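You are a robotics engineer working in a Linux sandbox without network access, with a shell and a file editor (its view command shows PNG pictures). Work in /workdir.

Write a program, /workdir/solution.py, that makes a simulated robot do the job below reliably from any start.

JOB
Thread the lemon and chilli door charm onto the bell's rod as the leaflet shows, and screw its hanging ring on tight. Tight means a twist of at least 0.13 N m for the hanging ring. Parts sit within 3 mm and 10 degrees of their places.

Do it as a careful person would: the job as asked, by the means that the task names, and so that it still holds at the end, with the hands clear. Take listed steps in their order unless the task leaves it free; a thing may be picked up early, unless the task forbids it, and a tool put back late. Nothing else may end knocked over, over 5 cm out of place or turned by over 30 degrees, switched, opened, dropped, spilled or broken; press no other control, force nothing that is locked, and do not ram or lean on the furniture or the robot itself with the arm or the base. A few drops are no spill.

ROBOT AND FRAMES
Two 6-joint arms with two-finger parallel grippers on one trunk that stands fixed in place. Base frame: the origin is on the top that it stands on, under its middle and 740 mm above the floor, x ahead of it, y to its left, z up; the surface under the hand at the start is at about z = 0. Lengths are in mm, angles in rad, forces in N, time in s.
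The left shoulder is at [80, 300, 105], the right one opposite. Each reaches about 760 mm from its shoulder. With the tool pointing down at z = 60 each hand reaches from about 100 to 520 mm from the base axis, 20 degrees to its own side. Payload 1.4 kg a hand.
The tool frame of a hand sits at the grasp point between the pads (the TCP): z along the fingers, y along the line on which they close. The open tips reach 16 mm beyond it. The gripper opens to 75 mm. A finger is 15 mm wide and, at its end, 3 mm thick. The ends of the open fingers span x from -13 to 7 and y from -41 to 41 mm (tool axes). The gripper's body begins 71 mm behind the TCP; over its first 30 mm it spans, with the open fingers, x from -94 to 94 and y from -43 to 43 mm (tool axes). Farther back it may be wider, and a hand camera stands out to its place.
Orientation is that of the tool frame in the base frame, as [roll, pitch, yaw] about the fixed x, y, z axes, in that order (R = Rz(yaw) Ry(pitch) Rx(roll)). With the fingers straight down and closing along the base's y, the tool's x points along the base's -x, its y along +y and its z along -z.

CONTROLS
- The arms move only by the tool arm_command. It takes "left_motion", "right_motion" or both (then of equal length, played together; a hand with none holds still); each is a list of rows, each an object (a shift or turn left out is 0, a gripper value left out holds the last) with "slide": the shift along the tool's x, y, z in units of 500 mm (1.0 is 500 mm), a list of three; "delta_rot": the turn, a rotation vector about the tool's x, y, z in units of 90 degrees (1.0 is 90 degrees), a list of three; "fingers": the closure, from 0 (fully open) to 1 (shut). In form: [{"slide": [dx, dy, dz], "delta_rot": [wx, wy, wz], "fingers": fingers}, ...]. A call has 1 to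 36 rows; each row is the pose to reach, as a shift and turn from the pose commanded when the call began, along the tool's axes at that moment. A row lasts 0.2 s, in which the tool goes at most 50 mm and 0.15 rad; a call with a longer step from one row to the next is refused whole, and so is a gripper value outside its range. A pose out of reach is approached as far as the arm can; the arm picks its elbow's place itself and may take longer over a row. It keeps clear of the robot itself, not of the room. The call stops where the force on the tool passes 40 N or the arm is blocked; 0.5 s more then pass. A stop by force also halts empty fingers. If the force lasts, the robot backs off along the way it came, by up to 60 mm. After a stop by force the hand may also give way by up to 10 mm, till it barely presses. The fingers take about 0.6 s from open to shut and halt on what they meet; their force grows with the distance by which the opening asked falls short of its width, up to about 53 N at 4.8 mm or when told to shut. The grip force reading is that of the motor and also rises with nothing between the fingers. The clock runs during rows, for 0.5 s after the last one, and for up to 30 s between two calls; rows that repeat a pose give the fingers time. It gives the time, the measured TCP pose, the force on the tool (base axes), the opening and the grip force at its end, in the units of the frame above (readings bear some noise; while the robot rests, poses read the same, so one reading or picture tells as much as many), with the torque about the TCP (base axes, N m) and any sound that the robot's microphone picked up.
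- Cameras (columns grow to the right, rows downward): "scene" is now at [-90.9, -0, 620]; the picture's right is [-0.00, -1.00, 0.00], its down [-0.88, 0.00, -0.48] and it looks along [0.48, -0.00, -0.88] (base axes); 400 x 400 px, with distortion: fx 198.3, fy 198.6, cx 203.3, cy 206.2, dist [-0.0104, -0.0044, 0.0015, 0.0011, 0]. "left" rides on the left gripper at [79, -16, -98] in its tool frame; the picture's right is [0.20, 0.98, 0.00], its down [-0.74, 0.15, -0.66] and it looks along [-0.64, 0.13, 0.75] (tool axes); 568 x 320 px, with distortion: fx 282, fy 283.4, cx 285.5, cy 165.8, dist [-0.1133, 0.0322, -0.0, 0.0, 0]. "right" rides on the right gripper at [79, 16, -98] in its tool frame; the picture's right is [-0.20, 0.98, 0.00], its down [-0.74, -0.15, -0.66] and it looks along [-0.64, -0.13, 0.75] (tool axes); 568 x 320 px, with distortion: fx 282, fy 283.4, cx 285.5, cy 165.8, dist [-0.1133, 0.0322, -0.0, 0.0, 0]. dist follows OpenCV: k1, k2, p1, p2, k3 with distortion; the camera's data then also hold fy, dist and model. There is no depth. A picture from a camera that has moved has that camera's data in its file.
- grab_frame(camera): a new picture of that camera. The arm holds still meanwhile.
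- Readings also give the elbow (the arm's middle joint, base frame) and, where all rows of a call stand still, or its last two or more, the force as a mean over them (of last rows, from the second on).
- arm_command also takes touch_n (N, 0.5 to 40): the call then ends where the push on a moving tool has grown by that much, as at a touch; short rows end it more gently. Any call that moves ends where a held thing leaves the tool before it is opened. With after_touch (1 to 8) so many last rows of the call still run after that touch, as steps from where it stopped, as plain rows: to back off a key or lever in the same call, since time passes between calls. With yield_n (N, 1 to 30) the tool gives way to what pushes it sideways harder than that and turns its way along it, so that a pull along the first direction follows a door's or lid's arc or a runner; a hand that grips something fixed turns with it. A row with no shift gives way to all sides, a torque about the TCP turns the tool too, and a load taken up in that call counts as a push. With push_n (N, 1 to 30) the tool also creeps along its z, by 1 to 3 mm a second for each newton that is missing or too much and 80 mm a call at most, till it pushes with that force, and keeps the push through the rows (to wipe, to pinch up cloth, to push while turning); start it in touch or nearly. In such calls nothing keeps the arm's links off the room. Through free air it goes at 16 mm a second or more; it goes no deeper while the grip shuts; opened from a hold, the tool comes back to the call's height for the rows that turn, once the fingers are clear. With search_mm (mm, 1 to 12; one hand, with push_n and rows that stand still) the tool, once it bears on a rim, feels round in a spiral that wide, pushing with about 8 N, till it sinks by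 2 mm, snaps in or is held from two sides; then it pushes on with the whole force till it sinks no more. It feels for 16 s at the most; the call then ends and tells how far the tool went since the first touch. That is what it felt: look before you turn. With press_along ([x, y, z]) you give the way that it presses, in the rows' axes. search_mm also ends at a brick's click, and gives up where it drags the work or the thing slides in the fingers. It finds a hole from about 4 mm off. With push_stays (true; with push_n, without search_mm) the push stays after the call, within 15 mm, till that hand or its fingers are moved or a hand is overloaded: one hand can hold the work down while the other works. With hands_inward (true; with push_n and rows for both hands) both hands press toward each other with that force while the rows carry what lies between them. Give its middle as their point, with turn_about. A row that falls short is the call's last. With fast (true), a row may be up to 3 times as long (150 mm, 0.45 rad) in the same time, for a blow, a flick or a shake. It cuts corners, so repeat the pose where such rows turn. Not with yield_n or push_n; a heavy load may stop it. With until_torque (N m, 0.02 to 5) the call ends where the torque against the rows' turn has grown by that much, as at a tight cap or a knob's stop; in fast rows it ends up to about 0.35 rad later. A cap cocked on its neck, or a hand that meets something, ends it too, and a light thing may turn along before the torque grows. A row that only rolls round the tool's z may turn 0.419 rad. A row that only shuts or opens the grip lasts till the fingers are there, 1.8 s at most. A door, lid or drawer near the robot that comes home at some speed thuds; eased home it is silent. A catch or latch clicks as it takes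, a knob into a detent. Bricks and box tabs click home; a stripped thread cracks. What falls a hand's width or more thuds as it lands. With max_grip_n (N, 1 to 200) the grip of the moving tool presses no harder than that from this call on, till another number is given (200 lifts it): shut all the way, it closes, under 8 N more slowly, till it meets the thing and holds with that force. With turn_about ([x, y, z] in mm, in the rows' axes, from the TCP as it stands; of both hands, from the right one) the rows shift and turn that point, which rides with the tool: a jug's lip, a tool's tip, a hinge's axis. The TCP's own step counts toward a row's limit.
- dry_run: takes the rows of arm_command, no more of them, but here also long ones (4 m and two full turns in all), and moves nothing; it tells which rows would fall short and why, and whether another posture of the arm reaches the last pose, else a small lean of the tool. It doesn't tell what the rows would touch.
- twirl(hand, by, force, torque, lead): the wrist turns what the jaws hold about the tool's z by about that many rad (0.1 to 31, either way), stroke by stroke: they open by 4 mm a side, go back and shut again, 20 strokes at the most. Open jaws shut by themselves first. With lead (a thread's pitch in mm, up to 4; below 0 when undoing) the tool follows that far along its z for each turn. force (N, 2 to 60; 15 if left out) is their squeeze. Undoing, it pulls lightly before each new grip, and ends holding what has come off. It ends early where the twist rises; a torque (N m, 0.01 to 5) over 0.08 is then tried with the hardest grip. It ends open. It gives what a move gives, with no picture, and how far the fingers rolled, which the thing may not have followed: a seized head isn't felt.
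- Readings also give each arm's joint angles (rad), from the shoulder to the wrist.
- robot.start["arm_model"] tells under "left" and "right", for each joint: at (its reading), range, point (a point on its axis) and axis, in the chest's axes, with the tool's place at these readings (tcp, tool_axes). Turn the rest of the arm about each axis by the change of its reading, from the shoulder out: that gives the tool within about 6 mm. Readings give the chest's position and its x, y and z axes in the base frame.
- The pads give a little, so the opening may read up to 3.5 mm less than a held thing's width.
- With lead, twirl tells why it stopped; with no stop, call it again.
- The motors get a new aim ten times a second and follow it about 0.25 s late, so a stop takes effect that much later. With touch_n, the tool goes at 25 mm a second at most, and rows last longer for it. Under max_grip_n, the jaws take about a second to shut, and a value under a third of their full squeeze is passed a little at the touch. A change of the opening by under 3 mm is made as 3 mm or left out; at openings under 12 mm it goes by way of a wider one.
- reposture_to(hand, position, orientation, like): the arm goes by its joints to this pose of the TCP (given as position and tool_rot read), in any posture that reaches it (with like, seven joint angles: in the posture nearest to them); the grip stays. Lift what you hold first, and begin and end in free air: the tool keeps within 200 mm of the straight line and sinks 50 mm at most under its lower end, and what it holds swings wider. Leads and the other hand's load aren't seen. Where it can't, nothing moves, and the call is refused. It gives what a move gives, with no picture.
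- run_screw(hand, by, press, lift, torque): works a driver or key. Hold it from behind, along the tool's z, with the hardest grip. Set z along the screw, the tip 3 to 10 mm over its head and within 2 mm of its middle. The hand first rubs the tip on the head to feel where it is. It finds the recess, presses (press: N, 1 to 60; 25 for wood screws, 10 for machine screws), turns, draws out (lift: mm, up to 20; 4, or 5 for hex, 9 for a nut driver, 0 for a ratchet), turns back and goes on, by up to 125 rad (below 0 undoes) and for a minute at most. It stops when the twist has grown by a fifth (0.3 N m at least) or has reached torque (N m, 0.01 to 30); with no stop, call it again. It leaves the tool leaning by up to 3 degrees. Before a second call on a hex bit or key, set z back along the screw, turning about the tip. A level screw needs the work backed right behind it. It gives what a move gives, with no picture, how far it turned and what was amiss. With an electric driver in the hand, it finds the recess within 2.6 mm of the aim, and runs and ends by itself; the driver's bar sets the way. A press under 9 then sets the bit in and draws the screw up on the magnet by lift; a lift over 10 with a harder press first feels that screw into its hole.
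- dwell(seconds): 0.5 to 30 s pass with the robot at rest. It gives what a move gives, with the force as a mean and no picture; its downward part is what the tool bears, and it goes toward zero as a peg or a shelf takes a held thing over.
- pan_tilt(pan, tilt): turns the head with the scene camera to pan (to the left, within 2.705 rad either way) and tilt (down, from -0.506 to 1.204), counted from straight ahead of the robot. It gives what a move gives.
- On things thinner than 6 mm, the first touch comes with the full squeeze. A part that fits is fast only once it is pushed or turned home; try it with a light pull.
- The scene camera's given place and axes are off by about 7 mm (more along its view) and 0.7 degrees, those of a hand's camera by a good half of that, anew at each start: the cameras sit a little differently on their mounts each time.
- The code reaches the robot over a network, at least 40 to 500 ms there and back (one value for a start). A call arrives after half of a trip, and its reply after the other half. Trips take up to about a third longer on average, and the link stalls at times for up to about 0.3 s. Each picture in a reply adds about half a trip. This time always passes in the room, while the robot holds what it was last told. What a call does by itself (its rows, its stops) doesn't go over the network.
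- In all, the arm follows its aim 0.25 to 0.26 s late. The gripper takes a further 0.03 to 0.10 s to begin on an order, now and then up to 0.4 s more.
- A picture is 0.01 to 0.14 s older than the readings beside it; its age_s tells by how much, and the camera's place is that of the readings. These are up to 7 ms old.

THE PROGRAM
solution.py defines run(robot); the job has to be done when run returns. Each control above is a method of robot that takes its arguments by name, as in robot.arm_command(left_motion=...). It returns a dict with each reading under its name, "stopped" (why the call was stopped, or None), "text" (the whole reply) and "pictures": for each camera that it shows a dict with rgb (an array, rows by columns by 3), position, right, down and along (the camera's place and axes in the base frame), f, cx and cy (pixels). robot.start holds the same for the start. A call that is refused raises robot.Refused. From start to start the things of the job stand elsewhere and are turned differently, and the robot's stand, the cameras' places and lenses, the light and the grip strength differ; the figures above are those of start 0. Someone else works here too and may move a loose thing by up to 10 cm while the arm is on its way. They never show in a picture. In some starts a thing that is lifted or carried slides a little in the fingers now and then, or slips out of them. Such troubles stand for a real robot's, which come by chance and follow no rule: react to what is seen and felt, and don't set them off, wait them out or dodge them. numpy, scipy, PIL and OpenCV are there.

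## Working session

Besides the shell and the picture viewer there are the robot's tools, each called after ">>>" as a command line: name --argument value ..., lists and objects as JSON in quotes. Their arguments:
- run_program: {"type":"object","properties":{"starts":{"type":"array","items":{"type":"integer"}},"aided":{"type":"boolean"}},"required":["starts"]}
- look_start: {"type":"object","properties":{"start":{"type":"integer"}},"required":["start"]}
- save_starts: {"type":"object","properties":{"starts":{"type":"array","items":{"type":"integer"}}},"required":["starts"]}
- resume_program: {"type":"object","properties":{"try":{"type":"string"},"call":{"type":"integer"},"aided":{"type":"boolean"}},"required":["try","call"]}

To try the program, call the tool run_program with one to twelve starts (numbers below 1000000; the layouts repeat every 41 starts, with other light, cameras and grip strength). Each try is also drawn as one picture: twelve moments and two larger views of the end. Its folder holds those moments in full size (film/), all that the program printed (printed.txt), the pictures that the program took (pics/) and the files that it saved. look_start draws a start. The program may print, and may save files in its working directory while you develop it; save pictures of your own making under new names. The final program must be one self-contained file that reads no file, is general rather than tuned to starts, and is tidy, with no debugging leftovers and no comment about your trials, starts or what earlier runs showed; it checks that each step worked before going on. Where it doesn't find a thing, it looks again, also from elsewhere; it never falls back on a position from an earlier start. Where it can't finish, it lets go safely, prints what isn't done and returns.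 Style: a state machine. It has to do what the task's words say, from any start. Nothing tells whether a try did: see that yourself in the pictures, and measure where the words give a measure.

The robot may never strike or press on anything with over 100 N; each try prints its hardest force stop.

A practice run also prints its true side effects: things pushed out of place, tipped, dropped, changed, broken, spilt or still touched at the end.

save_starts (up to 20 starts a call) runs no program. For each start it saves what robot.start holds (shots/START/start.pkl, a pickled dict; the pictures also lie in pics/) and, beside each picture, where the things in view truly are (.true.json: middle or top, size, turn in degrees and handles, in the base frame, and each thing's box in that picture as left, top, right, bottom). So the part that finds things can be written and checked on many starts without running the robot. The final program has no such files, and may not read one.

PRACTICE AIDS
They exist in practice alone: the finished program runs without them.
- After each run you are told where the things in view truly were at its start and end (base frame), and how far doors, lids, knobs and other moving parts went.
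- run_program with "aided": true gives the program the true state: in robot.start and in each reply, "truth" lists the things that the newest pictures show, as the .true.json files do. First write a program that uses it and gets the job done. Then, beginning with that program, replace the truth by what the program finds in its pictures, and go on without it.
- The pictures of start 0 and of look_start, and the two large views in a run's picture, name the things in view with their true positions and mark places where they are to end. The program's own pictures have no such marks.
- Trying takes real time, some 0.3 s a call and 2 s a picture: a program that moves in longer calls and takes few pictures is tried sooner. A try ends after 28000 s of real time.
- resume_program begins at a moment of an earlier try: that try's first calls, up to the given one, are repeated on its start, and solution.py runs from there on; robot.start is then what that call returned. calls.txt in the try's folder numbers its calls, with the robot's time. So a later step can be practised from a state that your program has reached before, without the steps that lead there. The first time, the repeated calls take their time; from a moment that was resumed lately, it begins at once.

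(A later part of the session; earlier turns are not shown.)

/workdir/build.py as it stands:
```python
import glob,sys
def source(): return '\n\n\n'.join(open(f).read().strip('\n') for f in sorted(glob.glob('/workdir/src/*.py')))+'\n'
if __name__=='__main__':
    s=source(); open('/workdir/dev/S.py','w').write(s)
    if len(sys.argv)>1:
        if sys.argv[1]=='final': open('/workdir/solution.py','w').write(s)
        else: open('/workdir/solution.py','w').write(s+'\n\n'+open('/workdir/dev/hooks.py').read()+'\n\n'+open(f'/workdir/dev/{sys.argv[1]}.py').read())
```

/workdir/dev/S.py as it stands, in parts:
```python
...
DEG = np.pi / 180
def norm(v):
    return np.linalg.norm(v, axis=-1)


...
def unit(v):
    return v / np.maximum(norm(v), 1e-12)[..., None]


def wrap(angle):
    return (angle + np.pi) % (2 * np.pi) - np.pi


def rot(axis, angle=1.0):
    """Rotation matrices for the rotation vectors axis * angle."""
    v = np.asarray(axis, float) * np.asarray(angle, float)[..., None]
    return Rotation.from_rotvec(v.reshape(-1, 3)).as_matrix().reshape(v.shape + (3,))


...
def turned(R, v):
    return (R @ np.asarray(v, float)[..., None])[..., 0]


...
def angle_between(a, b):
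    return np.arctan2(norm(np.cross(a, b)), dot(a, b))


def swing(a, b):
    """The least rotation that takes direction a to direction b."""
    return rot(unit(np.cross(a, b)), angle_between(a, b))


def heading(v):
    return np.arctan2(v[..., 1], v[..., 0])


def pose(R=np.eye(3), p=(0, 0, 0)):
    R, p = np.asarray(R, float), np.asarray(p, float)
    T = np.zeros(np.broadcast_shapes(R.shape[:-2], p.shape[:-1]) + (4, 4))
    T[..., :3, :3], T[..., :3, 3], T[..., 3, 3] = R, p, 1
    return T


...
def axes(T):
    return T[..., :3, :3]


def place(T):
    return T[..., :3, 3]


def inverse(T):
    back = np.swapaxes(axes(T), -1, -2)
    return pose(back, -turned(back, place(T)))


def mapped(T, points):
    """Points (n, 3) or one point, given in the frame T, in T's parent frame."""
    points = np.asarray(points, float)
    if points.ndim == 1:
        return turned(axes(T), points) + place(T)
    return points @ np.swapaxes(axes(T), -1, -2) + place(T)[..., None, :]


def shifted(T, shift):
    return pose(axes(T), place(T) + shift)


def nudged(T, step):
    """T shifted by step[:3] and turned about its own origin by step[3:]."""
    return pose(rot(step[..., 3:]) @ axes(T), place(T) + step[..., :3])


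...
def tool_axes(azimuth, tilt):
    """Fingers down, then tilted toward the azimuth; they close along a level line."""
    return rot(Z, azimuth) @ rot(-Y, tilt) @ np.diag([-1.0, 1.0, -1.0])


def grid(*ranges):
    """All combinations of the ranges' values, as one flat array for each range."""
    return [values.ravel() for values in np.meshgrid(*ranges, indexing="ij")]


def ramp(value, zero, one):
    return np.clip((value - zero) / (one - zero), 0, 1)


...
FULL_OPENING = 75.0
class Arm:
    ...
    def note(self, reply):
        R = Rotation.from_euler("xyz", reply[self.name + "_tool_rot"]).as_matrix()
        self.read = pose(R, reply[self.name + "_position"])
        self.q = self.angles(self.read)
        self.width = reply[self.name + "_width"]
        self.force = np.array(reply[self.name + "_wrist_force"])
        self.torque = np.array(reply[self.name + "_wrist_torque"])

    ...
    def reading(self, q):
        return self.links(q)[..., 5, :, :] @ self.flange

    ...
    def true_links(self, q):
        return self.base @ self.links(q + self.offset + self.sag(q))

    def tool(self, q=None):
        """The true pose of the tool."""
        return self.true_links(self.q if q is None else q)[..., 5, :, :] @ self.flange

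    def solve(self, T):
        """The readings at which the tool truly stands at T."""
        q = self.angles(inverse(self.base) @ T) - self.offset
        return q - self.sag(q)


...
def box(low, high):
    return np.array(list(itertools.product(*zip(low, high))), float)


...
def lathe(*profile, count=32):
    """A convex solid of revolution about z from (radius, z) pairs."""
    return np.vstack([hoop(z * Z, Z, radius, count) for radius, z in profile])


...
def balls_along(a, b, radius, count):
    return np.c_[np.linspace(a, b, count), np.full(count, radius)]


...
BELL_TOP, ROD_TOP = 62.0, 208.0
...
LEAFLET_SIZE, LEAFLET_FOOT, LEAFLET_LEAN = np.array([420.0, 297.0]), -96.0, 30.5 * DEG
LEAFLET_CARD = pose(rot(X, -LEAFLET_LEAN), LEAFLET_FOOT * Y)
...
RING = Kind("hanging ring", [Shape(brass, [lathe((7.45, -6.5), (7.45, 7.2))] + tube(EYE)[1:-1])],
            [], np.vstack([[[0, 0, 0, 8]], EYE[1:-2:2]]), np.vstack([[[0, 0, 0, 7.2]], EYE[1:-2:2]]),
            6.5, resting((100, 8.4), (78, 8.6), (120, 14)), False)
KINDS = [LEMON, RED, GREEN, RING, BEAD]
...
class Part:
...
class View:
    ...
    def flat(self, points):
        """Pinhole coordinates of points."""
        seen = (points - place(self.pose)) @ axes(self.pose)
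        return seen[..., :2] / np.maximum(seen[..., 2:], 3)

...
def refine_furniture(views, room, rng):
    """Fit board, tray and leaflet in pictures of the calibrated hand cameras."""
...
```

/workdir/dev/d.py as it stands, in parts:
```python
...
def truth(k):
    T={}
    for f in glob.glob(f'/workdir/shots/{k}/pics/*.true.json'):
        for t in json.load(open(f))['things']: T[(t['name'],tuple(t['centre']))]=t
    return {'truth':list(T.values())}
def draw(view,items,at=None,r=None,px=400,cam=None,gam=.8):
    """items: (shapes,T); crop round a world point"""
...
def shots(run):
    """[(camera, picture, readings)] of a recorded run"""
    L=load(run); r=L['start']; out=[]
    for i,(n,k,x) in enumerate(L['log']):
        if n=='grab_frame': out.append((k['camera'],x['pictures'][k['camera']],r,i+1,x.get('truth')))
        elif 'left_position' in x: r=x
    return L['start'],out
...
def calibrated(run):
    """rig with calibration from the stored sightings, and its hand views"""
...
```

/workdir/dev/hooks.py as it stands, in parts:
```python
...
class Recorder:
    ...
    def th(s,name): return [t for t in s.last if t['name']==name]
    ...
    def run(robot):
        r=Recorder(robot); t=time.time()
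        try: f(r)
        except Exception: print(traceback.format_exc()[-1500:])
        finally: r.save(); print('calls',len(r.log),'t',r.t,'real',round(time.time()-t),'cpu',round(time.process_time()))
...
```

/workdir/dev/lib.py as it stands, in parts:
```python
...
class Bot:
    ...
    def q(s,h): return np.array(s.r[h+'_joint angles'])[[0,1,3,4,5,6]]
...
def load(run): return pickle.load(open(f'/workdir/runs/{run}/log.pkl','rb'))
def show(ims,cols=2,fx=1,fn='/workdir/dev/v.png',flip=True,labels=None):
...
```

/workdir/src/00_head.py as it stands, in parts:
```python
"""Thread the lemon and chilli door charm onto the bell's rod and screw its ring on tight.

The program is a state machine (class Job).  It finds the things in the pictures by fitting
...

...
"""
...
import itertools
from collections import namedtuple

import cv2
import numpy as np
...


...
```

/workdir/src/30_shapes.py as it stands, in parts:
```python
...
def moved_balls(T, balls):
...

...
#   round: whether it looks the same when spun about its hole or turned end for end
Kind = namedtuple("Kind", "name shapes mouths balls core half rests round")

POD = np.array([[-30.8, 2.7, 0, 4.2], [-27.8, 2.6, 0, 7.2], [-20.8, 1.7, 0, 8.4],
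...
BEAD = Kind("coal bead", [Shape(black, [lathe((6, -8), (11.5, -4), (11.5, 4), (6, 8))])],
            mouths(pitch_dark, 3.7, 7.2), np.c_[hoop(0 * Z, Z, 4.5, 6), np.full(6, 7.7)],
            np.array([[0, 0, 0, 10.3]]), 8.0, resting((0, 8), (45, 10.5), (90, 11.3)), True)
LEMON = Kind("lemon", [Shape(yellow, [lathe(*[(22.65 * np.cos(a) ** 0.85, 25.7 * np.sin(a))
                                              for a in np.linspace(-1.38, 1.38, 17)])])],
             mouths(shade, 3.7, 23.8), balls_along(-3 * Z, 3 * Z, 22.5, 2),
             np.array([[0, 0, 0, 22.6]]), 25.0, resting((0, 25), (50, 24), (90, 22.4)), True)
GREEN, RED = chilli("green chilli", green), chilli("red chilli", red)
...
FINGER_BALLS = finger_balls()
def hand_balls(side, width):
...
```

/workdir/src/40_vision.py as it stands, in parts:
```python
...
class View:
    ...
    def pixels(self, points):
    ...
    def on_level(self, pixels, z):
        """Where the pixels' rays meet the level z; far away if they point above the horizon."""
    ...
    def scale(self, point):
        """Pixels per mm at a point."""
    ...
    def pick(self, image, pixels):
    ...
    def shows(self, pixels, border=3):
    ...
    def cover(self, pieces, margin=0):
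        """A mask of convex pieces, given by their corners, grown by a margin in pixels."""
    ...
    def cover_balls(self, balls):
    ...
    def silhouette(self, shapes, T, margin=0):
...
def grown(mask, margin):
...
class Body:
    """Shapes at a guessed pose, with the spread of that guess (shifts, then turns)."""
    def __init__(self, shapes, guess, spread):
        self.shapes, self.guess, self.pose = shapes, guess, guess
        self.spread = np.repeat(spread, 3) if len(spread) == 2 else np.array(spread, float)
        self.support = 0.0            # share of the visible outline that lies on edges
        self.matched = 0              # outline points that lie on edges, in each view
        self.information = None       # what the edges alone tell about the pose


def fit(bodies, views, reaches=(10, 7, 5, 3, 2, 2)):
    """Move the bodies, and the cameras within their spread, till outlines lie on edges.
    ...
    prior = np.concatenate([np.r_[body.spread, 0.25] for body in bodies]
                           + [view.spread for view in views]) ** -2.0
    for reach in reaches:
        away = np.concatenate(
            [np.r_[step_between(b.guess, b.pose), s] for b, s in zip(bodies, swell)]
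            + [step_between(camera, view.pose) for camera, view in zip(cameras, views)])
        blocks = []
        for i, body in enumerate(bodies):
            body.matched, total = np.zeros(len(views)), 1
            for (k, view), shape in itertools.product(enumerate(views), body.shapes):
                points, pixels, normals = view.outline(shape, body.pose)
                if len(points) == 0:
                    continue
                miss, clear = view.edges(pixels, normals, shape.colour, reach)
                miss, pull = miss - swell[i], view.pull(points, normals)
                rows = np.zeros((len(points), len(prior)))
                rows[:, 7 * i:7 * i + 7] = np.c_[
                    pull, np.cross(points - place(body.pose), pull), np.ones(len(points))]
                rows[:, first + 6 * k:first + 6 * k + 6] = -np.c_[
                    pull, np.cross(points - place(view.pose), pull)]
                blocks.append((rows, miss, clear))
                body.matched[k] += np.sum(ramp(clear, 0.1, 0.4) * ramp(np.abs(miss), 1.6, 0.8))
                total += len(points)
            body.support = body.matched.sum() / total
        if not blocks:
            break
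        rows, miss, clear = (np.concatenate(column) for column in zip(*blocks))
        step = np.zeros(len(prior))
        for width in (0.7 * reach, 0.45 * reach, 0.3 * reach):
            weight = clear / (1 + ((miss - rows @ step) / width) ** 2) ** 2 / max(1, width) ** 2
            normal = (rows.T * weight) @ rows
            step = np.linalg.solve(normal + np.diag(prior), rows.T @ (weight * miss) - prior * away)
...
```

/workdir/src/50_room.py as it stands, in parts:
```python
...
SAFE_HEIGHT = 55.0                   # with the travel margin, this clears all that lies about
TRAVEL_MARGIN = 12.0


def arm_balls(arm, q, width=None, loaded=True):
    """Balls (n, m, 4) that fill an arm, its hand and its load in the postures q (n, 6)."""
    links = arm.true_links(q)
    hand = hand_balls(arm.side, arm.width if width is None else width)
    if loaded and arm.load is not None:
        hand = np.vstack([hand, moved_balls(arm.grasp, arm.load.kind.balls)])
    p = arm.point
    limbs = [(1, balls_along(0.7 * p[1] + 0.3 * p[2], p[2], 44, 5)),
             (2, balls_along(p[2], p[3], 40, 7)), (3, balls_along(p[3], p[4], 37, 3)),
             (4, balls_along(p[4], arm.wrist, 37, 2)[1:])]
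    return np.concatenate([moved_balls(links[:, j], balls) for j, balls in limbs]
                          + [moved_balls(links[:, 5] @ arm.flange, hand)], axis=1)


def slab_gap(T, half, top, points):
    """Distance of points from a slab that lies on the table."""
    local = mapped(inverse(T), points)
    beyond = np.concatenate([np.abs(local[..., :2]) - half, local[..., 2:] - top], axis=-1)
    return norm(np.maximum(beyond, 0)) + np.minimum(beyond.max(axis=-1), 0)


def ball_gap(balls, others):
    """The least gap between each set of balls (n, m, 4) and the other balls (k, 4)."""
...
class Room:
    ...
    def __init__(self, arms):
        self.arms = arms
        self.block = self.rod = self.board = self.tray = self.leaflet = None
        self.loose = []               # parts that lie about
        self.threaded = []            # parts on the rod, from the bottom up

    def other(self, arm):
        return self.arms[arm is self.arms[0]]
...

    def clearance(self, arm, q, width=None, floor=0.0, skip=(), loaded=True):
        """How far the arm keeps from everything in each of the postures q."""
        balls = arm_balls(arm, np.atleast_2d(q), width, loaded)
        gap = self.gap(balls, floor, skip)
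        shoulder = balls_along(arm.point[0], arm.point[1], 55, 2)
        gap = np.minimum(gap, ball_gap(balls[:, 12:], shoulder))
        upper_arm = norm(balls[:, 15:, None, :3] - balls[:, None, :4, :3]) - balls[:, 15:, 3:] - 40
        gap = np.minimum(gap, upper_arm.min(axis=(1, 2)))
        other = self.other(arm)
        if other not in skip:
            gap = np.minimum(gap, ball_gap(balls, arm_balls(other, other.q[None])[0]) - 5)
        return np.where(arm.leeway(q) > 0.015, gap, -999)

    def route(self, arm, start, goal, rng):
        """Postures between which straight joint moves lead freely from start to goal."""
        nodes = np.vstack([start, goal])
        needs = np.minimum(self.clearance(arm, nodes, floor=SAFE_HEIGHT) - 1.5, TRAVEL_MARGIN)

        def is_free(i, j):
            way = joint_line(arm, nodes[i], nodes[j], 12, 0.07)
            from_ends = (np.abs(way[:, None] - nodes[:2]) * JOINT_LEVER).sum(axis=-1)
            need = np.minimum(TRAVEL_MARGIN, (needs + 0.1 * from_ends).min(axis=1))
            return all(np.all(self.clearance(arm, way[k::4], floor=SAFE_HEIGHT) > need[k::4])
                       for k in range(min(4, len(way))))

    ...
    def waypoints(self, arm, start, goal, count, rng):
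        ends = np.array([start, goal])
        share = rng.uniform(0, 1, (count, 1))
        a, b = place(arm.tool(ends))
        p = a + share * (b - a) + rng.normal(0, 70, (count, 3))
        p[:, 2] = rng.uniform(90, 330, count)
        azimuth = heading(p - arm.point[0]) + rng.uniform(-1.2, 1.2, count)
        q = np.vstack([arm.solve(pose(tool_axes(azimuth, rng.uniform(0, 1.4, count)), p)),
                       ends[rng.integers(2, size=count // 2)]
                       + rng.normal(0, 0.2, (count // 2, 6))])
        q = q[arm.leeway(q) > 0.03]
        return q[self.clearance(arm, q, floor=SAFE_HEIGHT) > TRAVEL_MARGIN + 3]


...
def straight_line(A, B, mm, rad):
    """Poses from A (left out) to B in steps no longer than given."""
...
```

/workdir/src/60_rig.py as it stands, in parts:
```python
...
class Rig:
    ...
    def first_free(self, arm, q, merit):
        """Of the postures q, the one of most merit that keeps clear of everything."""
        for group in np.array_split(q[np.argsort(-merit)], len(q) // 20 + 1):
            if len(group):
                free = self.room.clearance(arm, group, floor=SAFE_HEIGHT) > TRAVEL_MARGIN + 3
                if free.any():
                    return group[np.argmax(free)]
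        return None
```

View /workdir/dev/v.png

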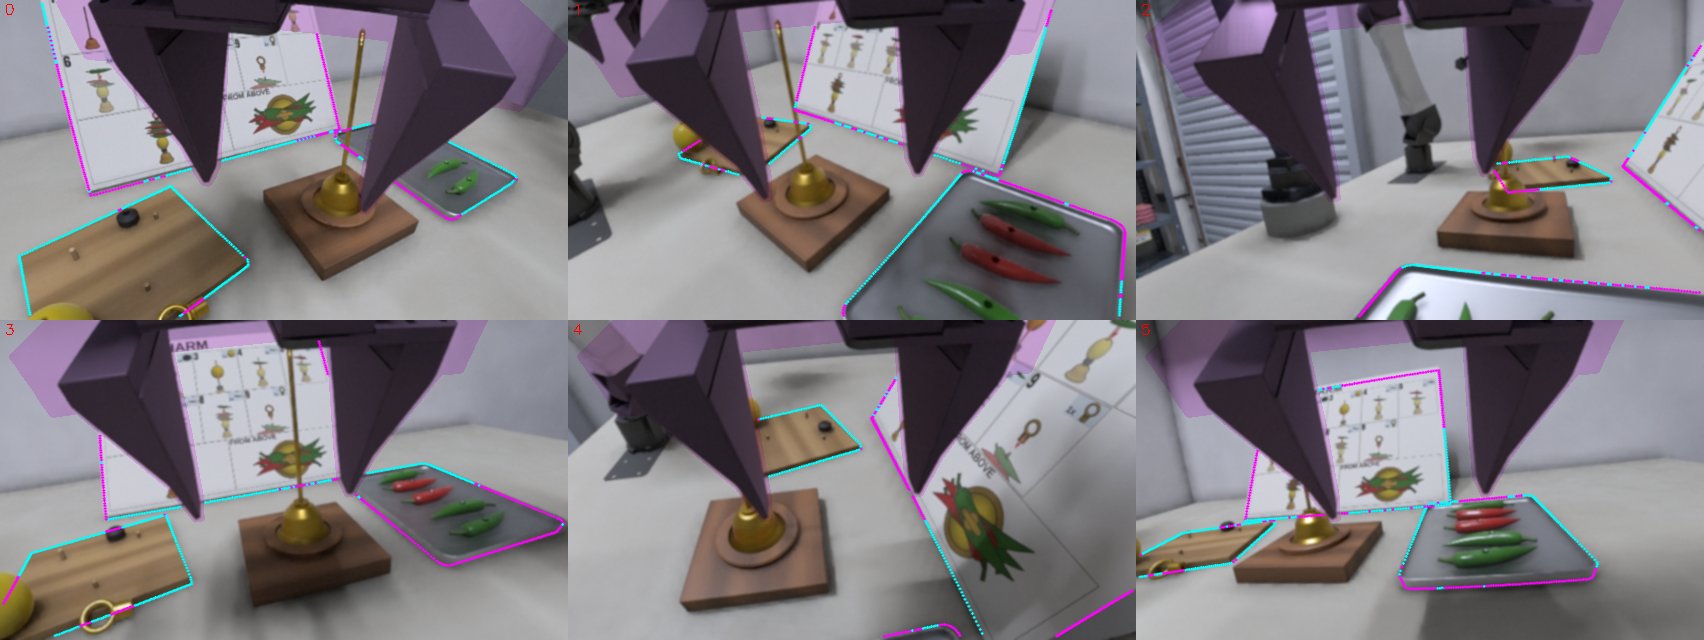

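```bash
cd /workdir && cat > src/75_parts.py <<'EOF'
# ------------------------------------------------------------------------------ the small parts

def clutter(view, room):
    """A mask of what looks like a part and is none: leaflet, bell, threaded parts and robot."""
    width, height = LEAFLET_SIZE + 8
    card = mapped(room.leaflet @ LEAFLET_CARD, box([-width / 2, 0, 0], [width / 2, 1, height]))
    bell = [mapped(room.block, lathe((31, 20), (31, 30), (20, 58), (8, BELL_TOP + 3))),
            mapped(room.rod, lathe((5, BELL_TOP), (5, ROD_TOP + 3)))]
    feet = [box([-42, -106, 0], [42, 106, 22]) + arm.point[0] * [1, 1, 0] for arm in room.arms]
    balls = [balls_along([-15, 0, 0], [-15, 0, 400], 58, 12)]
    balls += [part.balls() + [0, 0, 0, 3] for part in room.threaded]
    for arm in room.arms:
        limbs = arm_balls(arm, arm.q[None])[0]
        own = norm(place(arm.tool() @ arm.lens) - place(view.pose)) < 1
        balls += [limbs[:8] if own else limbs + [0, 0, 0, 6],
                  balls_along(arm.point[0] * [1, 1, 0.3], arm.point[1], 60, 3)]
    return view.cover([card] + bell + feet, 1) | view.cover_balls(np.vstack(balls))


def patch_depth(view, kind, free):
    """How many pixels each pixel lies inside (or outside) the patches of a kind's colour."""
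    mask = grown(grown(((kind.shapes[0].colour(view.image) > 0.4) & free).astype(np.uint8), 1), -1)
    contours, tree = cv2.findContours(mask, cv2.RETR_CCOMP, cv2.CHAIN_APPROX_SIMPLE)
    for contour, links in zip(contours, tree[0] if contours else []):
        if links[3] >= 0 and (kind is not RING or cv2.contourArea(contour) < 25):
            cv2.fillPoly(mask, [contour], 1)
    inside, outside = (cv2.distanceTransform(m, cv2.DIST_L2, 5) for m in (mask, 1 - mask))
    return np.where(mask, inside - 0.5, 0.5 - np.minimum(outside, 99))


def core_match(view, depth, kind, poses):
    """How well the patches fit round a kind's core in each pose: 1 at best."""
    middles = mapped(poses, kind.core[:, :3])
    inside = view.pick(depth, view.pixels(middles)) / view.scale(middles)
    return 1 - np.mean(np.minimum(np.abs(inside - kind.core[:, 3]) / (kind.core[:, 3] + 2), 2), -1)


def dark_spot(view, kind, middle):
    """The direction from a round part's middle to the darkest spot on it."""
    ways = unit(np.random.default_rng(0).normal(size=(3000, 3)))
    ways = ways[ways @ unit(place(view.pose) - middle) > 0.55]
    level = cv2.GaussianBlur(view.image[..., 1], (0, 0), 1.5 * view.scale(middle))
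    return ways[np.argmin(view.pick(level, view.pixels(middle + 0.92 * kind.half * ways)))]


def guesses_at(view, depth, kind, point, floor, rng):
    """A few likely poses of a part whose fattest place is seen near a point."""
    rests = rot(Z, np.arange(24) * 15 * DEG)[:, None] @ axes(kind.rests)
    heights = floor + place(kind.rests)[:, 2]
    sight = point - place(view.pose)
    poses = pose(rests, point + sight * ((heights - point[2]) / sight[2])[:, None])
    if kind.round:
        spotted = pose(swing(Z, dark_spot(view, kind, point)), point)
        return [poses[0, 0], spotted, *poses[:12:3, 2], *poses[::6, 1]]
    guesses = []
    for options in poses.transpose(1, 0, 2, 3):
        for size in (1, 1, 0.5, 0.3):
            best = options[np.argsort(-core_match(view, depth, kind, options))[:8]]
            steps = rng.normal(0, size, (50, 8, 6)) * [5, 5, 0, 3 * DEG, 3 * DEG, 8 * DEG]
            options = np.concatenate([best, nudged(best, steps).reshape(-1, 4, 4)])
        guesses.append(options[np.argmax(core_match(view, depth, kind, options))])
    return [T for T in guesses if core_match(view, depth, kind, T) > 0.45]


def best_fit(kind, guesses, views, shift=(4, 4, 2.5)):
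    """The part that fits best from any of the guesses; its score is its outline's support."""
    tilt = (15 if kind.round or kind is RING else 5) * DEG
    bodies = [Body(kind.shapes + kind.mouths, T, (*shift, tilt, tilt, 15 * DEG)) for T in guesses]
    for body in bodies:
        fit([body], views, (6, 5, 3, 2, 2))
    body = max(bodies, key=lambda body: body.support + body.closeness)
    return Part(kind, body.pose, body.support)


def spot_parts(view, room, rng, kinds=KINDS):
    """All loose parts of the given kinds that a picture shows nearly whole."""
    hidden, view.hidden = view.hidden, view.hidden | clutter(view, room)
    free, parts = view.hidden == 0, []
    for kind in kinds:
        depth, fat = patch_depth(view, kind, free), kind.core[0, 3]
        rows, columns = np.nonzero((depth > 1.5) & (depth >= cv2.dilate(depth, np.ones((9, 9)))))
        for k in np.argsort(-depth[rows, columns]):
            pixel = np.array([columns[k], rows[k]])
            floor = room.floor(view.on_level(pixel, fat + 5)[0])
            point = view.on_level(pixel, floor + fat)[0]
            thickness = depth[rows[k], columns[k]] / view.scale(point)
            if not (view.pick(free, pixel) and 0.6 < thickness / fat < 1.45 and on_table(point)
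                    and norm(point - place(view.pose)) < 480):
                continue
            guesses = guesses_at(view, depth, kind, point, floor, rng)
            if not guesses:
                continue
            part = best_fit(kind, guesses, [view])
            if part.score > 0.55 and view.shows(view.pixels(part.balls()[:, :3])).mean() > 0.8:
                parts.append(part)
                free &= view.silhouette(kind.shapes, part.pose, 2) == 0
    view.hidden = hidden
    return parts
EOF
python - <<'EOF'
s=open('/workdir/src/40_vision.py').read()
s=s.replace('''        self.matched = 0  ''','''        self.closeness = 0.0          # the same, but counting only the nearest misses
        self.matched = 0  ''')
s=s.replace("body.matched, total = np.zeros(len(views)), 1","body.matched, close, total = np.zeros(len(views)), 0, 1")
s=s.replace('''                total += len(points)
            body.support = body.matched.sum() / total''','''                close += np.sum(ramp(clear, 0.1, 0.4) / (1 + (miss / 0.5) ** 2))
                total += len(points)
            body.support, body.closeness = body.matched.sum() / total, close / total''')
open('/workdir/src/40_vision.py','w').write(s)
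s=open('/workdir/src/50_room.py').read()
s=s.replace('''def arm_balls(''','''def on_table(points, margin=0):
    x, y = points[..., 0], points[..., 1]
    return (x > margin - 120) & (x < 680 - margin) & (np.abs(y) < 680 - margin)


def arm_balls(''')
open('/workdir/src/50_room.py','w').write(s)
EOF
python build.py; cd dev; cat >> d.py <<'EOF'
NAMES={'coal bead':'coal bead','lemon':'resin lemon','green chilli':'resin chilli','red chilli':'resin chilli','hanging ring':'hanging ring'}
CENTRE={'coal bead':[0,0,0],'lemon':[0,0,0],'green chilli':[3.6,2.,0],'red chilli':[3.6,2.,0],'hanging ring':[0,0,14.6]}
def versus(part,T):
    k=part.kind; c=mapped(part.pose,CENTRE[k.name]); ts=th(T,NAMES[k.name])
    if not ts: return f'{k.name[:5]} {c.round(0)} ?'
    t=min(ts,key=lambda t:norm(c-t['centre'])); tilt=np.arccos(part.pose[2,2])/DEG
    s=f"{k.name[:5]} {part.score:.2f} {(c-t['centre']).round(1)} tilt {tilt:.0f}/{t['tilt']}"
    if not k.round: s+=f" yaw {wrap(heading(part.pose[:3,0])-t['yaw']*DEG)/DEG:.0f}"
    return s
EOF
cat > t9.py <<'EOF'
from d import *
ims=[]
for run in('011_start10','011_start4'):
    rig,V=calibrated(run); room=rig.room; T=truth(int(run[9:])); refine_furniture(V[1:6]+V[11:16],room,rig.rng)
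    st,sh=shots(run); sh=[s for s in sh if s[0]!='scene']
    for v,s in zip(V,sh):
        for a in rig.arms: a.note(s[2])
        t=time.time(); P=spot_parts(v,room,rig.rng)
        if P: print(f'{time.time()-t:.1f}s',' | '.join(versus(p,T) for p in P))
        if len(P)>1: ims.append(draw(v,[(p.kind.shapes+p.kind.mouths,p.pose) for p in P]))
show(ims[:9],3)
EOF
python t9.py
```

```text
0.4s lemon 0.98 [2.4 2.3 0.1] tilt 55/0 | green 0.84 [-1.3  3.5 -0.4] tilt 3/0 yaw 1 | hangi 0.78 [-0.7  4.6 -2.6] tilt 88/80 yaw -38
0.1s lemon 0.75 [ 0.6  3.2 -0.8] tilt 5/0
0.1s green 0.77 [-3.2  0.3  0.1] tilt 9/0 yaw 2 | green 0.71 [-2.   9.3 -0.5] tilt 8/0 yaw 18 | hangi 0.74 [-0.7  0.8 -0.6] tilt 79/80 yaw 3
0.2s green 0.85 [-3.9 15.9 -1.1] tilt 167/0 yaw 173 | hangi 0.73 [-1.3 -9.2 -6.5] tilt 107/80 yaw -67
0.3s green 0.82 [ 1.1 -0.7  0.4] tilt 7/0 yaw 4 | hangi 0.91 [ 2.  -0.1 -1.1] tilt 84/80 yaw -8
0.9s red c 0.69 [-2.9 -5.9 -0.5] tilt 10/0 yaw 2 | red c 0.66 [-2.4 -7.8 -0.1] tilt 10/0 yaw -1 | green 0.86 [-0.6 -8.2 -1.4] tilt 3/0 yaw 2 | green 0.81 [-3.5 -1.8  0.1] tilt 5/0 yaw -1 | green 0.80 [-2.9 -5.4 -1.3] tilt 6/0 yaw 1
0.6s lemon 0.98 [ 2.9  4.1 -1.1] tilt 111/0 | red c 0.79 [-1.5 -2.1 -1.1] tilt 6/0 yaw 4 | green 0.85 [-3.   0.5 -0.1] tilt 7/0 yaw 2 | green 0.82 [-2.7 -0.4 -0. ] tilt 7/0 yaw 3 | hangi 0.80 [-0.5  2.6 -1.3] tilt 82/80 yaw -2 | coal  0.94 [-0.8  2.6  2. ] tilt 1/0
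0.1s hangi 0.77 [-0.7 -0.1 -0.5] tilt 79/80 yaw 2
0.1s hangi 0.81 [0.2 6.1 2.5] tilt 77/80 yaw 3
0.5s red c 0.95 [ 1.1 -1.5 -0.3] tilt 5/0 yaw 5 | red c 0.90 [ 0.6 -1.5  0. ] tilt 4/0 yaw 5 | green 0.87 [ 0.4 -2.1  0.6] tilt 6/0 yaw 8
0.5s lemon 0.70 [ 8.3 15.3 -3.5] tilt 7/0 | green 0.89 [ 0.6 -2.1  0.4] tilt 8/0 yaw 3 | green 0.85 [ 1.1 -2.4  0.1] tilt 4/0 yaw 8 | green 0.73 [ 0.8 -4.1 -0.4] tilt 10/0 yaw 13 | hangi 0.83 [ 0.4  4.9 -1.5] tilt 80/80 yaw -1
0.7s red c 0.91 [-0.5 -0.6  0. ] tilt 3/0 yaw -0 | red c 0.82 [-1.4 -0.   0.7] tilt 5/0 yaw -4 | green 0.73 [-0.1 -2.5 -0. ] tilt 3/0 yaw -3 | hangi 0.78 [-7.2 11.2 -7.3] tilt 109/80 yaw 43
0.9s green 0.56 [  3.7 -10.2  -0. ] tilt 14/0 yaw 24 | green 0.74 [11.  -8.7 -1. ] tilt 10/0 yaw -44 | hangi 0.69 [ -9.3 -11.9   1.7] tilt 68/80 yaw -119
1.1s lemon 0.85 [-2.1  3.1  0.4] tilt 50/0
0.1s hangi 0.80 [-0.7  7.3 -2. ] tilt 85/80 yaw -1
0.2s hangi 0.76 [ 4.3  8.6 -2.4] tilt 80/80 yaw 0
1.3s green 0.86 [ 0.3 -2.2 -0.8] tilt 1/0 yaw 2 | green 0.85 [ 0.3 -2.   0. ] tilt 4/0 yaw 5 | coal  0.82 [-1.3  1.8 -0.1] tilt 2/0
0.3s green 0.75 [ 1.8 -2.4  1. ] tilt 7/0 yaw 15 | green 0.71 [ 6.5 -2.7  0.4] tilt 10/0 yaw 21 | hangi 0.80 [ 2.5 -3.  -4.2] tilt 106/86 yaw -24
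0.3s lemon 0.83 [-11.7  -3.1   3. ] tilt 47/0 | green 0.67 [-0.6 10.   0.4] tilt 10/0 yaw -166 | green 0.74 [  7.9 -20.   -1.9] tilt 5/0 yaw -173 | hangi 0.74 [-4.2 -2.1  0.1] tilt 91/86 yaw -0 | coal  0.75 [-4.4  0.4 -0.8] tilt 2/0
0.3s green 0.73 [-4.4 13.8 -1. ] tilt 7/0 yaw 177 | coal  0.83 [-6.2  3.6  1.9] tilt 38/0
0.5s red c 0.72 [-1.3 -8.7 -1.4] tilt 8/0 yaw 1 | red c 0.77 [-1.5 -5.2 -1.4] tilt 3/0 yaw 2
0.1s green 0.75 [0.7 7.4 0.5] tilt 7/0 yaw -173
0.7s lemon 0.96 [ 1.2  5.6 -2.2] tilt 118/0 | red c 0.87 [ 0.8 -1.2 -1. ] tilt 2/0 yaw 3 | red c 0.83 [-0.3 -2.7 -0.8] tilt 6/0 yaw 6 | green 0.88 [ 0.7 -2.5 -1.1] tilt 11/0 yaw 4 | green 0.93 [ 0.3 -1.5  0. ] tilt 3/0 yaw 4 | green 0.73 [-0.6 -0.7 -0.2] tilt 5/0 yaw 6 | hangi 0.76 [ 0.1 -6.2 -5.7] tilt 136/86 yaw -33 | hangi 0.60 [-0.6 13.2 -2.4] tilt 95/86 yaw 154
0.5s red c 0.86 [ 1.9 -0.  -1.1] tilt 3/0 yaw 4 | red c 0.85 [0.3 1.6 0.7] tilt 10/0 yaw -9 | green 0.75 [ 1.2 -1.1 -0. ] tilt 9/0 yaw 11 | hangi 0.77 [-0.8  5.5 -2.9] tilt 93/86 yaw -1
1.4s red c 0.76 [ 3.1 -4.7 -0.8] tilt 4/0 yaw 5 | red c 0.74 [ 2.9 -5.6 -0.7] tilt 4/0 yaw 6 | green 0.75 [ 1.6 -4.2 -0.2] tilt 7/0 yaw 1 | green 0.78 [ 2.7 -7.  -0.8] tilt 5/0 yaw 6 | coal  0.68 [-0.5  2.5 -0.9] tilt 1/0
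0.8s green 0.58 [ 2.3 -5.6 -0.6] tilt 167/0 yaw 31 | green 0.79 [10.  -9.2 -1.2] tilt 13/0 yaw -56 | hangi 0.72 [-0.7 -5.4 -4.1] tilt 108/86 yaw -24
0.4s red c 0.77 [-1.1  7.7 -1.3] tilt 11/0 yaw -6 | red c 0.81 [-0.9 -1.  -0.8] tilt 7/0 yaw -1 | green 0.68 [-1.  -3.3 -0.3] tilt 7/0 yaw -1
0.6s red c 0.70 [ 6.  -4.  -1.2] tilt 8/0 yaw 10 | green 0.67 [ 1.3 -2.3  0.8] tilt 6/0 yaw 2 | green 0.64 [ 4.  -2.6 -0.6] tilt 12/0 yaw -15 | green 0.71 [ 9.9 -7.  -0.7] tilt 11/0 yaw -42 | hangi 0.68 [13.8 39.2 -5.5] tilt 104/86 yaw -6
1.7s red c 0.80 [ 1.9 -2.  -0.6] tilt 7/0 yaw 6 | red c 0.81 [ 1.3 -1.8 -0.5] tilt 6/0 yaw 6 | green 0.85 [ 1.7 -3.  -0.5] tilt 1/0 yaw 2 | green 0.78 [ 2.  -3.5 -0.5] tilt 5/0 yaw 6 | green 0.69 [ 0.5 -1.7  0.4] tilt 7/0 yaw 8 | hangi 0.73 [ -0.3 -10.6  -2.5] tilt 125/86 yaw -29 | hangi 0.58 [-2.6 10.3 -0.6] tilt 90/86 yaw 163
```

```bash
cd /workdir && cat > src/80_plan.py <<'EOF'
# ------------------------------------------------------------------------------ planning grasps

# Ways to hold a part: the tool's pose in the part's frame, the part's width there, and a cost.
Grips = namedtuple("Grips", "tool width cost")
# A free way to a place on the table: the tool's poses from above down to it, and the opening.
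Reach = namedtuple("Reach", "arm frame way width opening")
# A free way down the rod: the part's pose over its top, and how far it can be lowered from there.
Descent = namedtuple("Descent", "merit top depth")

PAD = np.array([0.5, 0, 10.0])        # the spot of the fingertips that meets a small part
HOVER, TIP_GAP, MOST_FALL = 62.0, 8.0, 58.0
FLIP, HALF_TURN = pose(rot(X, np.pi)), pose(rot(Z, np.pi))


def grips_for(kind):
    def across(point, spin, tilts, width, cost=0.0, pad=PAD, lean=0.0):
        R = rot(Y, lean * DEG) @ tool_axes(spin * DEG, np.arange(*tilts, 5) * DEG)
        return [(T, width, cost) for T in pose(R, point - turned(R, pad))]

    if kind is RING:
        rows = [row for lean in (0, -20, 20, -40, 40)
                for row in across(20.8 * Z, 90, (35, 150), 29.8, abs(lean) / 25, lean=lean)]
        rows += [row for spin in (50, 70, 90, 110, 130)
                 for row in across(0 * Z, spin, (85, 150), 14.9, 1 + abs(spin - 90) / 40)]
    elif kind is LEMON:
        rows = across(0 * Z, 90, (-80, 101), 45.0, pad=np.array([-2.0, 0, 4]))
    elif kind is BEAD:
        rows = across(0 * Z, 90, (-80, 101), 23.0)
    else:
        rows = [row for spin in (0, 180) for tilts in ((-25, 50), (155, 230))
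                for row in across(0.35 * Y, spin, tilts, 16.6)]
    return Grips(*map(np.array, zip(*rows)))


def look_alikes(kind, count):
    """Turns of a part that change nothing; count is the number of spins for a round one."""
    if not kind.round:
        return np.array([np.eye(4), HALF_TURN][:1 + (kind is RING)])
    spins = pose(rot(Z, np.arange(count) * 2 * np.pi / count))
    return np.concatenate([spins, spins @ FLIP])


def ease(arm, q):
    """A merit from 0 down for keeping off the joints' limits; hopeless where too near."""
    leeway = arm.leeway(q)
    stretch = ramp(norm(place(arm.reading(q)) - arm.point[1]), 420, 650)
    return np.where(leeway > 0.035, -2 * ramp(leeway, 0.25, 0.035) ** 2 - stretch, -np.inf)


def best_first(merit, most):
    """The indices of the most promising entries of an array, the best first."""
    order = np.argsort(-merit, axis=None)[:most]
    return [np.unravel_index(k, merit.shape) for k in order if np.isfinite(merit.flat[k])]


class Planner:
    """Finds ways to bring one part onto the rod.  The idle arm is taken to be parked."""

    def __init__(self, room, part, yaw):
        self.room, self.part, self.kind, self.yaw = room, part, part.kind, yaw
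        self.grips = grips_for(part.kind)
        self.onward = {arm: self.descents(arm, self.grips.tool, self.grips.width)
                       for arm in room.arms}

    def gap(self, arm, tools, width, skip=(), carried=None):
        """The room to spare round the arm; carried is the part's pose in the tool frame."""
        q = arm.solve(tools)
        return self.room.spare(arm, q, width, (self.part, *skip),
                               None if carried is None else moved_balls(carried, self.kind.balls))

    def descents(self, arm, grips, widths):
        """For each grip, the best way down the rod."""
        spins = np.arange(24) * 15 * DEG if self.yaw is None else np.array([self.yaw])
        top = ROD_TOP + TIP_GAP + self.kind.half
        full = top - self.room.seat(self.kind)
        depths = np.linspace(0, full, int(full / 12) + 2)
        tops = pose(axes(self.room.block) @ rot(Z, spins), mapped(self.room.rod, top * Z))
        found = []
        for grip, width in zip(grips, widths):
            tools = shifted((tops @ grip)[:, None], -depths[:, None] * Z)
            q = arm.solve(tools)
            along = np.minimum.accumulate(ease(arm, q), axis=1)
            along -= 1.2 * np.abs(q[:, :1, 5])
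            needed = np.argmax(full - depths <= (0 if self.kind is RING else MOST_FALL))
            best = Descent(-np.inf, None, 0.0)
            for (k,) in best_first(along[:, needed], 3):
                free = np.isfinite(along[k]) & (self.gap(arm, tools[k], width + 10) > 0)
                last = np.argmin(np.r_[free, False]) - 1
                merit = along[k, last] - (full - depths[last]) / 30
                if last >= needed and merit > best.merit:
                    best = Descent(merit, tops[k], depths[last])
            found.append(best)
        return found

    def way_down(self, arm, frame, tool, width):
        """A free way to the part lying at frame; None if there is none."""
        own = moved_balls(frame, self.kind.balls)
        for lift, spare in itertools.product(np.arange(5), (16, 10, 6)):
            goal, opening = shifted(tool, lift * Z), min(width + spare, FULL_OPENING)
            if all(self.gap(arm, goal[None], w)[0] > 0 for w in (width, opening + 3)):
                break
        else:
            return None
        fingers = moved_balls(goal, hand_balls(arm.side, width + 3))
        if ball_gap(fingers[None], own)[0] < -0.3:
            return None
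        near = shifted(goal, 16 * Z)
        for turn in (0, 15 * DEG, 30 * DEG):
            R = axes(goal) @ rot(-Y, -turn)
            above = pose(R, place(near) - R[:, 2] * (HOVER - 16) / max(-R[2, 2], 0.7))
            path = np.concatenate([straight_line(goal, near, 8.1, 1),
                                   straight_line(near, above, 15, 0.15)])
            if (arm.leeway(arm.solve(path)).min() > 0.03
                    and self.gap(arm, path, opening + 3).min() > 0
                    and self.gap(arm, path[1:], width, (), inverse(goal) @ frame).min() > 0):
                return Reach(arm, frame, [above, near, goal], width, opening)
        return None

    def low_merit(self, arm, tools):
        """A merit for tool poses at the table, as far as the arm alone decides."""
        lowest = mapped(tools, FINGER_BALLS[:, :3])[..., 2].min(axis=-1) - place(tools)[..., 2]
        steep = (tools[..., 2, 2] < -0.6) & (np.abs(tools[..., 2, 1]) < 0.6) & (lowest > -17)
        merit = np.full(tools.shape[:-2], -np.inf)
        merit[steep] = ease(arm, arm.solve(tools[steep])) - 3 * np.abs(tools[steep][:, 2, 1])
        return merit - 2 * ramp(tools[..., 2, 2], -0.9, -0.7)

    def picks(self, bonus, most):
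        """Free ways to the part with their grips' numbers, the best first."""
        T = self.part.pose
        if self.kind.round:
            T = pose(rot(Z, heading(T[:3, 2]) + np.pi / 2) @ rot(X, angle_between(Z, T[:3, 2])),
                     place(T))
        frames = T @ look_alikes(self.kind, 24)
        tools = frames[:, None] @ self.grips.tool
        merit = np.array([self.low_merit(arm, tools) + bonus[arm] - self.grips.cost
                          for arm in self.room.arms])
        found = []
        for a, f, g in best_first(merit, 400):
            reach = self.way_down(self.room.arms[a], frames[f], tools[f, g], self.grips.width[g])
            if reach:
                shortfall = (place(reach.way[-1]) - place(tools[f, g]))[2] / 4
                narrow = (16 - reach.opening + reach.width) / 8
                found.append((merit[a, f, g] - shortfall - narrow, reach))
                if len(found) == most:
                    break
        return sorted(found, key=lambda pick: -pick[0])

    def onward_merits(self):
        return {arm: np.array([descent.merit for descent in descents])
                for arm, descents in self.onward.items()}

    def pick_for_rod(self):
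        """The best way to take the part so that it can go straight onto the rod, or None."""
        found = self.picks(self.onward_merits(), 8)
        return found[0][1] if found else None

    def rest_places(self):
        """Poses on the open table from which the part can be taken to the rod, and their merits."""
        spots = self.room.open_spots(self.part, 62 if self.kind in (GREEN, RED) else 48)
        rests = self.kind.rests[[0, 2] if self.kind is LEMON else [0]]
        turns = pose(rot(Z, np.arange(24) * 15 * DEG))[:, None] @ rests
        poses = shifted(turns.reshape(-1, 4, 4)[None], spots[:, None]).reshape(-1, 4, 4)
        frames = poses[:, None] @ look_alikes(self.kind, 2)
        merit = np.full(len(poses), -np.inf)
        for arm, onward in self.onward_merits().items():
            for g in np.flatnonzero(np.isfinite(onward) & (self.grips.cost == 0)):
                each = self.low_merit(arm, frames @ self.grips.tool[g]) + onward[g]
                merit = np.maximum(merit, each.max(axis=1))
        return frames[np.isfinite(merit)], merit[np.isfinite(merit)]

    def set_down(self, arm, grip, width, places):
        """The best way to lay the held part down in one of the places, with its merit."""
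        frames, onward = places
        merit = self.low_merit(arm, frames @ grip) + onward[:, None]
        for k in best_first(merit, 25):
            reach = self.way_down(arm, frames[k], frames[k] @ grip, width)
            if reach:
                return merit[k], reach
        return -np.inf, None

    def pick_for_table(self):
        """The best way to take the part so that it can be laid down better, or None."""
        places, best = self.rest_places(), (-np.inf, None)
        for merit, reach in self.picks({arm: 0 for arm in self.room.arms}, 40):
            grip = inverse(reach.frame) @ reach.way[-1]
            merit += self.set_down(reach.arm, grip, reach.width, places)[0]
            if merit > best[0]:
                best = merit, reach
        return best[1]
EOF
python - <<'EOF'
s=open('/workdir/src/50_room.py').read()
a=s.index('def arm_balls'); b=s.index('def slab_gap')
s=s[:a]+'''def arm_balls(arm, q, width=None, carried=None):
    """Balls (n, m, 4) that fill an arm and its hand in the postures q (n, 6).

    Opening and load are the present ones, unless a width and carried balls are given.
    """
    links = arm.true_links(q)
    if width is None and arm.load is not None:
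        carried = moved_balls(arm.grasp, arm.load.kind.balls)
    hand = hand_balls(arm.side, arm.width if width is None else width)
    if carried is not None:
        hand = np.vstack([hand, carried])
    p = arm.point
    limbs = [(1, balls_along(0.7 * p[1] + 0.3 * p[2], p[2], 44, 5)),
             (2, balls_along(p[2], p[3], 40, 7)), (3, balls_along(p[3], p[4], 37, 3)),
             (4, balls_along(p[4], arm.wrist, 37, 2)[1:])]
    return np.concatenate([moved_balls(links[:, j], balls) for j, balls in limbs]
                          + [moved_balls(links[:, 5] @ arm.flange, hand)], axis=1)


'''+s[b:]
a=s.index('    def clearance'); b=s.index('    def route')
s=s[:a]+'''    def own_gap(self, arm, balls):
        """How far an arm's hand keeps from its own shoulder and upper arm."""
        shoulder = balls_along(arm.point[0], arm.point[1], 55, 2)
        upper_arm = norm(balls[:, 15:, None, :3] - balls[:, None, :4, :3]) - balls[:, 15:, 3:] - 40
        return np.minimum(ball_gap(balls[:, 12:], shoulder), upper_arm.min(axis=(1, 2)))

    def clearance(self, arm, q):
        """How far the arm keeps from everything when it travels through the postures q."""
        balls, other = arm_balls(arm, q), self.other(arm)
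        gap = np.minimum(self.gap(balls, SAFE_HEIGHT), self.own_gap(arm, balls))
        gap = np.minimum(gap, ball_gap(balls, arm_balls(other, other.q[None])[0]) - 5)
        return np.where(arm.leeway(q) > 0.015, gap, -999)

    def spare(self, arm, q, width, skip, carried=None):
        """The room to spare in close work, beyond a margin that grows away from the fingertips."""
        balls = arm_balls(arm, q, width, carried)
        tips = mapped(arm.tool(q), 12 * Z)[:, None]
        balls[..., 3] += np.clip(0.06 * (norm(balls[..., :3] - tips) - width / 2), 0.4, 10)
        return np.minimum(self.gap(balls, 0, skip), self.own_gap(arm, balls))

    def seat(self, kind):
        """The height at which the next part's middle comes to rest on the rod."""
        return BELL_TOP + sum(2 * part.kind.half for part in self.threaded) + kind.half

    def open_spots(self, part, radius):
        """Points on the table that were seen empty, with that much room round them."""
        spots = TABLE_SPOTS[self.seen & on_table(TABLE_SPOTS, 140)]
        balls = np.c_[spots + 3 * Z, np.full(len(spots), radius)][:, None]
        return spots[self.gap(balls, -999, [part]) > 0]

'''+s[b:]
s=s.replace("self.clearance(arm, nodes, floor=SAFE_HEIGHT)","self.clearance(arm, nodes)").replace("self.clearance(arm, way[k::4], floor=SAFE_HEIGHT)","self.clearance(arm, way[k::4])").replace("self.clearance(arm, q, floor=SAFE_HEIGHT)","self.clearance(arm, q)")
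s=s.replace('''TRAVEL_MARGIN = 12.0
''','''TRAVEL_MARGIN = 12.0
TABLE_SPOTS = np.stack(grid(np.arange(-60, 640, 40.0), np.arange(-640, 641, 40.0), [0.0]), axis=1)
''')
s=s.replace('''        self.threaded = []            # parts on the rod, from the bottom up
''','''        self.threaded = []            # parts on the rod, from the bottom up
        self.seen = np.zeros(len(TABLE_SPOTS), bool)
''')
open('/workdir/src/50_room.py','w').write(s)
s=open('/workdir/src/60_rig.py').read()
s=s.replace("self.room.clearance(arm, group, floor=SAFE_HEIGHT)","self.room.clearance(arm, group)")
open('/workdir/src/60_rig.py','w').write(s)
s=open('/workdir/src/30_shapes.py').read()
s=s.replace('''Kind = namedtuple("Kind", "name shapes mouths balls core half rests round")
''','''@dataclass(eq=False)
class Kind:
    name: str
    shapes: list
    mouths: list
    balls: np.ndarray
    core: np.ndarray
    half: float
    rests: np.ndarray
    round: bool

''')
open('/workdir/src/30_shapes.py','w').write(s)
s=open('/workdir/src/00_head.py').read()
s=s.replace("from collections import namedtuple\n","from collections import namedtuple\nfrom dataclasses import dataclass\n")
open('/workdir/src/00_head.py','w').write(s)
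EOF
python build.py; cd dev; python - <<'EOF'
from d import *
import os
print(os.listdir('/workdir/shots/5'),os.listdir('/workdir/shots/5/pics'))
for k in (2,3,5,14,32):
    print(k,[(t['name'][-6:],t['centre'],t['yaw'],t['tilt']) for t in truth(k)['truth']])
EOF
```

```text
['start.pkl', 'pics'] ['000_scene.png', '000_left.json', '000_left.png', '000_scene.json', '000_scene.true.json', '000_right.true.json', '000_right.png', '000_left.true.json', '000_right.json']
2 [('l bead', [312.0, 365.0, 18.0], -23.0, 0), (' lemon', [179.0, 467.0, 24.0], 15.0, 55), ('chilli', [121.0, -115.0, 7.0], -128.0, 0), ('chilli', [321.0, -109.0, 11.0], -95.0, 0), ('chilli', [231.0, -111.0, 11.0], 86.0, 0), ('chilli', [278.0, -109.0, 11.0], -86.0, 0), ('chilli', [360.0, -111.0, 11.0], 94.0, 0), ('g ring', [189.0, 207.0, 15.0], 62.0, 104), (' board', [246.0, 290.0, 12.0], -90.0, 0), ('eaflet', [527.0, 126.0, 133.0], -92.0, 0), ('i tray', [276.0, -110.0, 6.0], -90.0, 0), ('ll rod', [236.0, 90.0, 114.0], -90.0, 0), (' block', [236.0, 90.0, 14.0], -90.0, 0)]
3 [('l bead', [32.0, 125.0, 18.0], 58.0, 0), (' lemon', [158.0, 153.0, 35.0], 145.0, 0), ('chilli', [306.0, -270.0, 7.0], -52.0, 0), ('chilli', [445.0, -133.0, 11.0], -50.0, 0), ('chilli', [384.0, -198.0, 11.0], 131.0, 0), ('chilli', [415.0, -163.0, 11.0], -41.0, 0), ('chilli', [475.0, -107.0, 11.0], 139.0, 0), ('g ring', [122.0, 43.0, 16.0], -15.0, 100), ('i tray', [414.0, -165.0, 6.0], -45.0, 0), ('eaflet', [508.0, 118.0, 133.0], -40.0, 0), ('ll rod', [245.0, -52.0, 114.0], -45.0, 0), (' block', [245.0, -52.0, 14.0], -45.0, 0), (' board', [110.0, 96.0, 12.0], -45.0, 0)]
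5 [('l bead', [246.0, 227.0, 18.0], 173.0, 0), (' lemon', [230.0, 484.0, 22.0], 169.0, 101), ('chilli', [192.0, -108.0, 11.0], -84.0, 0), ('chilli', [321.0, -109.0, 11.0], -95.0, 0), ('chilli', [123.0, -204.0, 7.0], -104.0, 0), ('chilli', [278.0, -109.0, 11.0], -86.0, 0), ('chilli', [360.0, -111.0, 11.0], 94.0, 0), ('g ring', [177.0, 245.0, 13.0], 62.0, 90), (' board', [257.0, 289.0, 12.0], -95.0, 0), ('i tray', [276.0, -110.0, 6.0], -90.0, 0), ('ll rod', [236.0, 90.0, 114.0], -90.0, 0), (' block', [236.0, 90.0, 14.0], -90.0, 0), ('eaflet', [548.0, 39.0, 133.0], -89.0, 0)]
14 [('l bead', [222.0, 335.0, 11.0], -179.0, 90), (' lemon', [488.0, 296.0, 22.0], -65.0, 79), ('chilli', [242.0, -158.0, 11.0], -84.0, 0), ('chilli', [371.0, -159.0, 11.0], -95.0, 0), ('chilli', [281.0, -161.0, 11.0], 86.0, 0), ('chilli', [328.0, -159.0, 11.0], -86.0, 0), ('chilli', [410.0, -161.0, 11.0], 94.0, 0), ('g ring', [333.0, 325.0, 12.0], -11.0, 76), (' board', [299.0, 237.0, 12.0], -89.0, 0), ('i tray', [326.0, -160.0, 6.0], -90.0, 0), ('ll rod', [286.0, 40.0, 114.0], -90.0, 0), (' block', [286.0, 40.0, 14.0], -90.0, 0), ('eaflet', [594.0, 68.0, 133.0], -85.0, 0)]
32 [(' lemon', [347.0, 472.0, 22.0], 4.0, 101), ('chilli', [117.0, -141.0, 7.0], 107.0, 0), ('chilli', [321.0, -109.0, 11.0], -95.0, 0), ('chilli', [214.0, -238.0, 7.0], 179.0, 0), ('chilli', [278.0, -109.0, 11.0], -86.0, 0), ('chilli', [360.0, -111.0, 11.0], 94.0, 0), ('g ring', [224.0, 203.0, 15.0], -60.0, 104), (' board', [269.0, 283.0, 12.0], -92.0, 0), ('eaflet', [546.0, 107.0, 133.0], -92.0, 0), ('i tray', [276.0, -110.0, 6.0], -90.0, 0), ('ll rod', [236.0, 90.0, 114.0], -90.0, 0), (' block', [236.0, 90.0, 14.0], -90.0, 0)]
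```

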